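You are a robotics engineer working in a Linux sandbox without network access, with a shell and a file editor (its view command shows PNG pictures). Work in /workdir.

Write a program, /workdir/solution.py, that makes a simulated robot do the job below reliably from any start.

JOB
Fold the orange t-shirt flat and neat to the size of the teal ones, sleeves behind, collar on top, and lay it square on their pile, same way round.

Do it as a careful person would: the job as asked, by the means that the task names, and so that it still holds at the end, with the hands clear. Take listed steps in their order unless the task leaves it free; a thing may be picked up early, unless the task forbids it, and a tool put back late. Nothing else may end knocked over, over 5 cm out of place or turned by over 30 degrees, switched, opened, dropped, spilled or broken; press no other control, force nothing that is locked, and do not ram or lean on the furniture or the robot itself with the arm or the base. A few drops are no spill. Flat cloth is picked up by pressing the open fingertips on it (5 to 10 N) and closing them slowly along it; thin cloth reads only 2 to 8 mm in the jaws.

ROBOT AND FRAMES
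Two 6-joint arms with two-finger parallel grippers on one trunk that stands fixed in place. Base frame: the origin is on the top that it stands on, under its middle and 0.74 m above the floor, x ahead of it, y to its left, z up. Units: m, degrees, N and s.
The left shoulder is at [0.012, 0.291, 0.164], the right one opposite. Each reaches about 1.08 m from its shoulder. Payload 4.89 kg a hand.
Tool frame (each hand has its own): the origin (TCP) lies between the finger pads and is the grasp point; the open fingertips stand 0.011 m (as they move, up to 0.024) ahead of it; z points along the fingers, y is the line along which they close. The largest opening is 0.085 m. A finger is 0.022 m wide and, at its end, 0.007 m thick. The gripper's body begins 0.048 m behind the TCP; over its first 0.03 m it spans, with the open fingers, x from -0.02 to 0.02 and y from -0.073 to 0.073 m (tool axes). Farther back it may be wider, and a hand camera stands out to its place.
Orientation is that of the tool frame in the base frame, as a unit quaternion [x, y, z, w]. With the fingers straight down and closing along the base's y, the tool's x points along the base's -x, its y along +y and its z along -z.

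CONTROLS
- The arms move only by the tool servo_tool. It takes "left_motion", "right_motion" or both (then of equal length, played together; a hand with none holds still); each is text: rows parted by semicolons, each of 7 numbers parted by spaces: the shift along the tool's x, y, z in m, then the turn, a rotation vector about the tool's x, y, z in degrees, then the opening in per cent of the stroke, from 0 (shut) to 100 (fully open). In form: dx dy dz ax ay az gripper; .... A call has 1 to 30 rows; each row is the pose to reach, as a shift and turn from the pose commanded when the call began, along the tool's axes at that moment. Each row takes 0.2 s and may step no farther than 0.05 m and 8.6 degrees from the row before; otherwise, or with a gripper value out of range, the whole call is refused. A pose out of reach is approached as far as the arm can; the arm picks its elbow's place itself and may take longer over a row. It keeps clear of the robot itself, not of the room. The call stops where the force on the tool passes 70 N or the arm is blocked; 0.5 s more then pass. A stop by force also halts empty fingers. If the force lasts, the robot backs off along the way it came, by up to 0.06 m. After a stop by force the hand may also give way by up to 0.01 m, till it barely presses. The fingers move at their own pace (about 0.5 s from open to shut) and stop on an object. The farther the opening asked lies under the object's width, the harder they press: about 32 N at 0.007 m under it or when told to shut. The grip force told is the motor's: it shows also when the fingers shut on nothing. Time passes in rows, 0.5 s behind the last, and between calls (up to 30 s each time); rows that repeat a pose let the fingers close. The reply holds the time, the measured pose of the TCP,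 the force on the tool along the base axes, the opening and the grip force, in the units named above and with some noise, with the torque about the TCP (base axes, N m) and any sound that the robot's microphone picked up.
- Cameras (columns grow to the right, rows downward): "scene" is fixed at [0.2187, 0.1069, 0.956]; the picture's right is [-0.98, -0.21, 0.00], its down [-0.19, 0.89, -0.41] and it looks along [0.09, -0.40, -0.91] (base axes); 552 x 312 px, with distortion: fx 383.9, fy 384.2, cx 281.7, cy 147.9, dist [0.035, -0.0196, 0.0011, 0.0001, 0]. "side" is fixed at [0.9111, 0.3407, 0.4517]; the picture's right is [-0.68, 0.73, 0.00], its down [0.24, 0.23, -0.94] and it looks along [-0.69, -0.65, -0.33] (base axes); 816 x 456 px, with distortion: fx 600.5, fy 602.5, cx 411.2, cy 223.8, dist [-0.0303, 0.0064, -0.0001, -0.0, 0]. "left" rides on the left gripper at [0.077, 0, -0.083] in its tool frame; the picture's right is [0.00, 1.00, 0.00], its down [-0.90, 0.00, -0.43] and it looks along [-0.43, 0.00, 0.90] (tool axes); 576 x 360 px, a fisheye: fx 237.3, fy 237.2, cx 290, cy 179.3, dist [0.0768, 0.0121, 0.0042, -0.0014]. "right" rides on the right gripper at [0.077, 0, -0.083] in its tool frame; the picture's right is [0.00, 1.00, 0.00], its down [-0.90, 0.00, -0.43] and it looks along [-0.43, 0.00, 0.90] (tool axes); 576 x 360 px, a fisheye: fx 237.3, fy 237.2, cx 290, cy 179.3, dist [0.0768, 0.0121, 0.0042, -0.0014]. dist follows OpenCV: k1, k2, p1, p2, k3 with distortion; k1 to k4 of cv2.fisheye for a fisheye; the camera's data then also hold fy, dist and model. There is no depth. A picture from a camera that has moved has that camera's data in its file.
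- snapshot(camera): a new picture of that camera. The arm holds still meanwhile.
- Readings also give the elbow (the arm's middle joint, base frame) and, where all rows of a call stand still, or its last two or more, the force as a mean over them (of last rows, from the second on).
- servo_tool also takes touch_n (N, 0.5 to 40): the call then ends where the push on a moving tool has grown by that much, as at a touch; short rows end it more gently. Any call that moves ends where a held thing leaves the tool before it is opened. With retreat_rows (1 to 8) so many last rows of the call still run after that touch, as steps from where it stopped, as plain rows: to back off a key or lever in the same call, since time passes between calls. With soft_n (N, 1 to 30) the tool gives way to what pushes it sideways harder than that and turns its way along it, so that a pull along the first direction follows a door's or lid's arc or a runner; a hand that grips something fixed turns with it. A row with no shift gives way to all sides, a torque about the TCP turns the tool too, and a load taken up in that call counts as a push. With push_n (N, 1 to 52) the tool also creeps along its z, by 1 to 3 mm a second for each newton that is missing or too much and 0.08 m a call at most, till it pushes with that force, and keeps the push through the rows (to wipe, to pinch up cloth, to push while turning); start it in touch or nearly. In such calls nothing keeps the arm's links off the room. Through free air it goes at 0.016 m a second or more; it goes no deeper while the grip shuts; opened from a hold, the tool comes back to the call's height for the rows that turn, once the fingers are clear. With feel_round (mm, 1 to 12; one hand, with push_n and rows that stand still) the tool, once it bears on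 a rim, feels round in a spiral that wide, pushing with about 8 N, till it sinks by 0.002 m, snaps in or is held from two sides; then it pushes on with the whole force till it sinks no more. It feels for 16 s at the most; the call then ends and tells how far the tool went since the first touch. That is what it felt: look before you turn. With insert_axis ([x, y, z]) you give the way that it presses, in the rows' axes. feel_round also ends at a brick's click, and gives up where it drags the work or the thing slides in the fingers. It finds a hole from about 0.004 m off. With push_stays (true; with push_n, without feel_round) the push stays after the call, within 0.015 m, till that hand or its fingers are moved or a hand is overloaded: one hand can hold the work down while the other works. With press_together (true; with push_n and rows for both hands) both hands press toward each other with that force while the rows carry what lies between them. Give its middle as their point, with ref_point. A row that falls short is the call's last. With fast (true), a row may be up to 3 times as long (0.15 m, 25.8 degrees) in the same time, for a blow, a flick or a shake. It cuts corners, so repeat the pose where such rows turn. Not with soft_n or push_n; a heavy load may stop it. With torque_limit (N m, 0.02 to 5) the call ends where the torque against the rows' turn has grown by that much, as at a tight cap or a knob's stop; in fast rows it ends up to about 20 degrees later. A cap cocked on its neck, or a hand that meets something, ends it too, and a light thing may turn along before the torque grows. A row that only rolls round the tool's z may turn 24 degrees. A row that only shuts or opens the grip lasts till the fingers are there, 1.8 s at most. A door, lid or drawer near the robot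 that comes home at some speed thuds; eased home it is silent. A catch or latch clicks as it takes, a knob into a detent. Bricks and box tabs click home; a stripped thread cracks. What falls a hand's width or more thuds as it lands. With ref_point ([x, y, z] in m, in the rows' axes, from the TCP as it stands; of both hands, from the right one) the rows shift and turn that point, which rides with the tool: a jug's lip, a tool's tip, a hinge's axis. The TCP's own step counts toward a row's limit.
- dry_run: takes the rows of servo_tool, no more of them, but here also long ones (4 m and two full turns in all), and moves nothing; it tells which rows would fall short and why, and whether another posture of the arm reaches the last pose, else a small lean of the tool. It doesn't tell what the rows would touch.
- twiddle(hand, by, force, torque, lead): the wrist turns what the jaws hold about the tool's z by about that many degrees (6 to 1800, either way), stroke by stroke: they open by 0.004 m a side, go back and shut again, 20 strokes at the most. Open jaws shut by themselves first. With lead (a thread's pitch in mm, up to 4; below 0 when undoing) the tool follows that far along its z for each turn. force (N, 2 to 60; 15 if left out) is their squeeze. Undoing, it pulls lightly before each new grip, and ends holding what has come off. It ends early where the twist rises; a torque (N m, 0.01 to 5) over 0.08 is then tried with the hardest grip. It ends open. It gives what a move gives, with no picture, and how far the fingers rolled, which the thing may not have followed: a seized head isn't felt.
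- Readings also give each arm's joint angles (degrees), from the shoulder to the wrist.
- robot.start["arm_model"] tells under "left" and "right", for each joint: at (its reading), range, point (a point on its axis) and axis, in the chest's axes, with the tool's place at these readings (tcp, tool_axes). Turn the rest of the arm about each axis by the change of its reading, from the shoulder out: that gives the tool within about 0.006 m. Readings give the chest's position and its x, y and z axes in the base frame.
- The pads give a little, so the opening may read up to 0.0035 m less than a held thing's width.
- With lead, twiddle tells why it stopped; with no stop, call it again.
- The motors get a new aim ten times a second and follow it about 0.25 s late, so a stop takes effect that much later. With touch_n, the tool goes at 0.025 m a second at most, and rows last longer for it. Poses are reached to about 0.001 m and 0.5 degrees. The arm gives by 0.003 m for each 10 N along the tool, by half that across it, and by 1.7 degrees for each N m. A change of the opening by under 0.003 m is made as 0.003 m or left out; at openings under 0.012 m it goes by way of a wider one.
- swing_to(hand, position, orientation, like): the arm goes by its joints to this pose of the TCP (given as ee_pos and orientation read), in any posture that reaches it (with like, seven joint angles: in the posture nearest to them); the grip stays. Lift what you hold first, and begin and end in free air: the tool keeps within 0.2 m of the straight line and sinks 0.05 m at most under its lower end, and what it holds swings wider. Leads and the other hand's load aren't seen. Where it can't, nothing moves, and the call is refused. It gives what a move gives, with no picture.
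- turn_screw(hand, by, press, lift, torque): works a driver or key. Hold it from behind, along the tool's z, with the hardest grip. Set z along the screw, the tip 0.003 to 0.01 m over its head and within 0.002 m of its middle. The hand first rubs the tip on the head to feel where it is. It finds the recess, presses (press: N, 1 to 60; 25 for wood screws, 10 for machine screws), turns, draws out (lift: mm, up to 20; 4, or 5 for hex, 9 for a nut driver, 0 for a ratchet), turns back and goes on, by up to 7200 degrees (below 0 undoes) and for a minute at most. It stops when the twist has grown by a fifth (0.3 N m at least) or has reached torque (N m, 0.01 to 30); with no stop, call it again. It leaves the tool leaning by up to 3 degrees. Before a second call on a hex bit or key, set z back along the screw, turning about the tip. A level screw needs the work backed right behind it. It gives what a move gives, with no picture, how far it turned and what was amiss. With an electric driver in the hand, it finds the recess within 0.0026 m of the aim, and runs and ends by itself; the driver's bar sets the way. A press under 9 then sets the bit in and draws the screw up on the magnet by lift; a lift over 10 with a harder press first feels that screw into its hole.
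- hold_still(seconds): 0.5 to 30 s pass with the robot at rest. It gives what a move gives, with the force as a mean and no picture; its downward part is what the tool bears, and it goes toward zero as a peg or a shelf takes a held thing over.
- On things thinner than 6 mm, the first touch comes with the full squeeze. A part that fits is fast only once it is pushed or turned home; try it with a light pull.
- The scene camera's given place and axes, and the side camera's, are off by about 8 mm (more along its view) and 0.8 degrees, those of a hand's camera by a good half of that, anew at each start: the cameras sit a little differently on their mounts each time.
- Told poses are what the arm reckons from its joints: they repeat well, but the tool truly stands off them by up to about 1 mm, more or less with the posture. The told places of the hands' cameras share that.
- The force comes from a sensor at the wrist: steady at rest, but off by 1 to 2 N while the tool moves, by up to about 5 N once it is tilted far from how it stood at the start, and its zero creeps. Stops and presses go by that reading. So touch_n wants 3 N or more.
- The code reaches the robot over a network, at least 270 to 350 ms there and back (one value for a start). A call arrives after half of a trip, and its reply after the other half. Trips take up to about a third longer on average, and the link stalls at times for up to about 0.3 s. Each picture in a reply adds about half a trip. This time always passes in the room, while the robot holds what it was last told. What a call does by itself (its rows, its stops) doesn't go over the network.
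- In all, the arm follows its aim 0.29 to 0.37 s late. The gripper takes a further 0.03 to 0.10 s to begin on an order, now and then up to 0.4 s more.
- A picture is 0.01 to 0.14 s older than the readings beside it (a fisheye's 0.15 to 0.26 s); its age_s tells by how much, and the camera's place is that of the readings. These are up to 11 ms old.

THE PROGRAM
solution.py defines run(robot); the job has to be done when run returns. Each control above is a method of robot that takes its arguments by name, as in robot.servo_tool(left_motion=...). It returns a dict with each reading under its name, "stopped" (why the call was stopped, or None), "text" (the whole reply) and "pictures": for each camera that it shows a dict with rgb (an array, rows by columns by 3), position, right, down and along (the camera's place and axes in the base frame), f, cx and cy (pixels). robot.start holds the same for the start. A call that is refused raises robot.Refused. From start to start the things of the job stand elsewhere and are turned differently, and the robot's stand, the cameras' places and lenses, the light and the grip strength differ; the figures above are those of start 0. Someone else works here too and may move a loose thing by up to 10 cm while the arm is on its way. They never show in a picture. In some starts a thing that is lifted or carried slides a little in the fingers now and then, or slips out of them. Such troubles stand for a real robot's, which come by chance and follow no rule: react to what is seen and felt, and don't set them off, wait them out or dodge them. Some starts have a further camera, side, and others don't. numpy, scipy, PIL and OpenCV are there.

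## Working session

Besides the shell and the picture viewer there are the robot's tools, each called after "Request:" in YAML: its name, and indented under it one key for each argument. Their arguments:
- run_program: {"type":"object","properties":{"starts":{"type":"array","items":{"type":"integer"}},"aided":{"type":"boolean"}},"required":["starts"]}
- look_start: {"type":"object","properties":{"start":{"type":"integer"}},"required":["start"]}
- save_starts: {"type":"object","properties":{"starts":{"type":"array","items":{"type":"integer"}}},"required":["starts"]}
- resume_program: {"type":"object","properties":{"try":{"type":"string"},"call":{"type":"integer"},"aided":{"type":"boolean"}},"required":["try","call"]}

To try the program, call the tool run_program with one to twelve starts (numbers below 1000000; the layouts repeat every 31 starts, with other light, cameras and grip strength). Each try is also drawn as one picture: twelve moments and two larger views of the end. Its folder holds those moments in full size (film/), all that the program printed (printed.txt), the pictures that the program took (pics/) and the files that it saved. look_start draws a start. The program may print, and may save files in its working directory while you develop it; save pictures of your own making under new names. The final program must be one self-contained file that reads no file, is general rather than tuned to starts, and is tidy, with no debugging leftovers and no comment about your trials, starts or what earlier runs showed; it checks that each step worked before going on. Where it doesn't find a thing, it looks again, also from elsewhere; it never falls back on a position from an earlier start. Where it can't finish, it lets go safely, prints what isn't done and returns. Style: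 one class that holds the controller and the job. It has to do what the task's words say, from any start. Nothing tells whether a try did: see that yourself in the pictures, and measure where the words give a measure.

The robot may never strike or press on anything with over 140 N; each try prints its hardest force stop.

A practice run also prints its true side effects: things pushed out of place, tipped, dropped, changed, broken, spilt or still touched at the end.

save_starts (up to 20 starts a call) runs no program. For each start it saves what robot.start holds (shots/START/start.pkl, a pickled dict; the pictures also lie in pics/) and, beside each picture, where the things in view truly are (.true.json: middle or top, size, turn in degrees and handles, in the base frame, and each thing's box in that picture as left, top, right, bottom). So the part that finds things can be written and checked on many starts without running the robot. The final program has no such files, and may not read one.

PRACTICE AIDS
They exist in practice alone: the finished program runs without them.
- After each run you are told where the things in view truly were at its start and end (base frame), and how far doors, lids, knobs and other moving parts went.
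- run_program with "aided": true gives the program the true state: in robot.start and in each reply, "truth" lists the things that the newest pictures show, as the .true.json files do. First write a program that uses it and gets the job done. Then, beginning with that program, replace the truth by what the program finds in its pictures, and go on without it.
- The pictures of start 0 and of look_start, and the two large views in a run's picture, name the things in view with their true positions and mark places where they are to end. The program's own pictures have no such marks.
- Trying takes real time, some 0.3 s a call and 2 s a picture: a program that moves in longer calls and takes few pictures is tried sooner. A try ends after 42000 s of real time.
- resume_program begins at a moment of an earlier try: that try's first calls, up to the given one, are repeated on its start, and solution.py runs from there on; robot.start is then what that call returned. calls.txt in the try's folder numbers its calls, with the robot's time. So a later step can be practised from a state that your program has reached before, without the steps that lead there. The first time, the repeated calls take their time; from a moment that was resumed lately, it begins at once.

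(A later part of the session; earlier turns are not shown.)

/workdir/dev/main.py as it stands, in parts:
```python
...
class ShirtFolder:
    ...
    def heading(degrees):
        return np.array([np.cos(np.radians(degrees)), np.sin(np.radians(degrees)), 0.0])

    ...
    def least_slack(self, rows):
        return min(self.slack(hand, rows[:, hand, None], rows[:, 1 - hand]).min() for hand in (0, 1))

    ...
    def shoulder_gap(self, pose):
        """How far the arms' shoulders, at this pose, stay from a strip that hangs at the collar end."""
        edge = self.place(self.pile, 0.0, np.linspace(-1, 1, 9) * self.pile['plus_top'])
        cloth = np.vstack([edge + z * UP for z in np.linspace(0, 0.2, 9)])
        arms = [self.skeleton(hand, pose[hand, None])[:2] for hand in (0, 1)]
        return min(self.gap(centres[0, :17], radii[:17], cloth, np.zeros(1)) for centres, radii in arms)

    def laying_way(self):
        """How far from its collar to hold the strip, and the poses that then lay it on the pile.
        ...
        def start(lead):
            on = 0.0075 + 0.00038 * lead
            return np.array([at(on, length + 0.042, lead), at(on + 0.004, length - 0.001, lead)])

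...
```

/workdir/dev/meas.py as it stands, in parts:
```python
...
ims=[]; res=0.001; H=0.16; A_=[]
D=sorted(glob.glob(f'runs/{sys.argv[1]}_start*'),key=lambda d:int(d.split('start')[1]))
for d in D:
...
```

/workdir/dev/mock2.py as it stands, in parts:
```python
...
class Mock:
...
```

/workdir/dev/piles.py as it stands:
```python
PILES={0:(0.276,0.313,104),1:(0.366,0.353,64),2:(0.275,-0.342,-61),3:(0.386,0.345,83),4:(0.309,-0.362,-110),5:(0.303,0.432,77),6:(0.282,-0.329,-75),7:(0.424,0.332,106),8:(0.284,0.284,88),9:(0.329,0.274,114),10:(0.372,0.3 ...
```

Request:
run_program:
  starts: [248000,248019,248008,248014,248016,248007]
  aided: true

```text
start 248000: the program ran to its end; ended at 165 s after 85 calls; force stops 0; side effects: none; picture: runs/034_start248000/film.png
truly, at the start (base frame, m): orange t-shirt middle [0.293, -0.129, 0.002], its own corners (two of the hem, then the upper outer ends) [[0.388, 0.14, 0.002], [0.068, 0.047, 0.002], [0.083, -0.309, 0.003], [0.567, -0.168, 0.003]], the middle of its top edge [0.349, -0.324, 0.002], 100% lying open
truly, at the end (base frame, m): orange t-shirt middle [0.284, 0.315, 0.053], its own corners (two of the hem, then the upper outer ends) [[0.2, 0.24, 0.043], [0.188, 0.348, 0.047], [0.24, 0.261, 0.056], [0.214, 0.313, 0.047]], the middle of its top edge [0.178, 0.297, 0.043], 28% lying open; folded teal t-shirt middle [0.276, 0.313, 0.031], turned 104.0 degrees; folded teal t-shirt middle [0.274, 0.315, 0.01], turned 101.0 degrees
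The shirt lies folded on the pile.

start 248019: the program ran to its end; ended at 167 s after 85 calls; force stops 0; side effects: none; picture: runs/034_start248019/film.png
truly, at the start (base frame, m): orange t-shirt middle [0.234, -0.113, 0.002], its own corners (two of the hem, then the upper outer ends) [[0.414, 0.108, 0.002], [0.082, 0.128, 0.002], [-0.025, -0.212, 0.003], [0.478, -0.243, 0.003]], the middle of its top edge [0.221, -0.315, 0.002], 100% lying open
truly, at the end (base frame, m): orange t-shirt middle [0.283, 0.322, 0.055], its own corners (two of the hem, then the upper outer ends) [[0.217, 0.293, 0.043], [0.203, 0.359, 0.046], [0.225, 0.274, 0.066], [0.239, 0.31, 0.051]], the middle of its top edge [0.187, 0.315, 0.043], 25% lying open; folded teal t-shirt middle [0.269, 0.324, 0.031], turned 91.0 degrees; folded teal t-shirt middle [0.27, 0.333, 0.01], turned 88.0 degrees
The shirt lies folded on the pile.

start 248008: the program ran to its end; ended at 165 s after 85 calls; force stops 0; side effects: none; picture: runs/034_start248008/film.png
truly, at the start (base frame, m): orange t-shirt middle [0.272, -0.075, 0.002], its own corners (two of the hem, then the upper outer ends) [[0.444, 0.152, 0.002], [0.111, 0.161, 0.002], [0.017, -0.183, 0.003], [0.521, -0.196, 0.003]], the middle of its top edge [0.267, -0.278, 0.002], 100% lying open; folded teal t-shirt middle [0.283, 0.284, 0.031], turned 88.0 degrees; folded teal t-shirt middle [0.285, 0.295, 0.01], turned 86.0 degrees
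truly, at the end (base frame, m): orange t-shirt middle [0.293, 0.281, 0.053], its own corners (two of the hem, then the upper outer ends) [[0.195, 0.254, 0.043], [0.204, 0.321, 0.052], [0.251, 0.232, 0.059], [0.252, 0.306, 0.051]], the middle of its top edge [0.183, 0.304, 0.043], 28% lying open; folded teal t-shirt middle [0.283, 0.284, 0.031], turned 88.0 degrees; folded teal t-shirt middle [0.285, 0.295, 0.01], turned 86.0 degrees
The shirt lies folded on the pile.

start 248014: the program ran to its end; ended at 156 s after 86 calls; force stops 0; side effects: none; picture: runs/034_start248014/film.png
truly, at the start (base frame, m): orange t-shirt middle [0.319, -0.108, 0.002], its own corners (two of the hem, then the upper outer ends) [[0.499, 0.113, 0.002], [0.166, 0.133, 0.002], [0.06, -0.208, 0.003], [0.564, -0.237, 0.003]], the middle of its top edge [0.307, -0.311, 0.002], 100% lying open; folded teal t-shirt middle [0.289, 0.316, 0.031], turned 62.0 degrees; folded teal t-shirt middle [0.296, 0.318, 0.01], turned 59.0 degrees
truly, at the end (base frame, m): orange t-shirt middle [0.295, 0.312, 0.052], its own corners (two of the hem, then the upper outer ends) [[0.186, 0.329, 0.047], [0.236, 0.375, 0.053], [0.224, 0.329, 0.05], [0.277, 0.367, 0.051]], the middle of its top edge [0.197, 0.362, 0.043], 29% lying open; folded teal t-shirt middle [0.289, 0.316, 0.031], turned 62.0 degrees; folded teal t-shirt middle [0.296, 0.318, 0.01], turned 59.0 degrees
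The shirt lies folded on the pile.

start 248016: the program ran to its end; ended at 162 s after 85 calls; force stops 0; side effects: none; picture: runs/034_start248016/film.png
truly, at the start (base frame, m): orange t-shirt middle [0.237, -0.069, 0.002], its own corners (two of the hem, then the upper outer ends) [[0.429, 0.142, 0.002], [0.099, 0.18, 0.002], [-0.027, -0.154, 0.003], [0.475, -0.212, 0.003]], the middle of its top edge [0.214, -0.271, 0.002], 100% lying open; folded teal t-shirt middle [0.348, 0.378, 0.031], turned 116.0 degrees; folded teal t-shirt middle [0.346, 0.389, 0.01], turned 114.0 degrees
truly, at the end (base frame, m): orange t-shirt middle [0.356, 0.381, 0.053], its own corners (two of the hem, then the upper outer ends) [[0.275, 0.327, 0.05], [0.27, 0.369, 0.052], [0.338, 0.326, 0.057], [0.303, 0.392, 0.051]], the middle of its top edge [0.251, 0.336, 0.043], 28% lying open; folded teal t-shirt middle [0.348, 0.378, 0.031], turned 116.0 degrees; folded teal t-shirt middle [0.346, 0.389, 0.01], turned 114.0 degrees
The shirt lies folded on the pile.

start 248007: the program ran to its end; ended at 162 s after 85 calls; force stops 0; side effects: none; picture: runs/034_start248007/film.png
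truly, at the start (base frame, m): orange t-shirt middle [0.27, -0.126, 0.002], its own corners (two of the hem, then the upper outer ends) [[0.503, 0.039, 0.002], [0.188, 0.147, 0.002], [-0.006, -0.152, 0.003], [0.471, -0.316, 0.003]], the middle of its top edge [0.204, -0.318, 0.002], 100% lying open; folded teal t-shirt middle [0.424, 0.331, 0.031], turned 106.0 degrees; folded teal t-shirt middle [0.422, 0.335, 0.01], turned 104.0 degrees
truly, at the end (base frame, m): orange t-shirt middle [0.435, 0.332, 0.052], its own corners (two of the hem, then the upper outer ends) [[0.342, 0.258, 0.043], [0.35, 0.349, 0.051], [0.384, 0.287, 0.055], [0.388, 0.35, 0.053]], the middle of its top edge [0.327, 0.298, 0.043], 29% lying open; folded teal t-shirt middle [0.424, 0.331, 0.031], turned 106.0 degrees; folded teal t-shirt middle [0.422, 0.335, 0.01], turned 104.0 degrees
The shirt lies folded on the pile.
```

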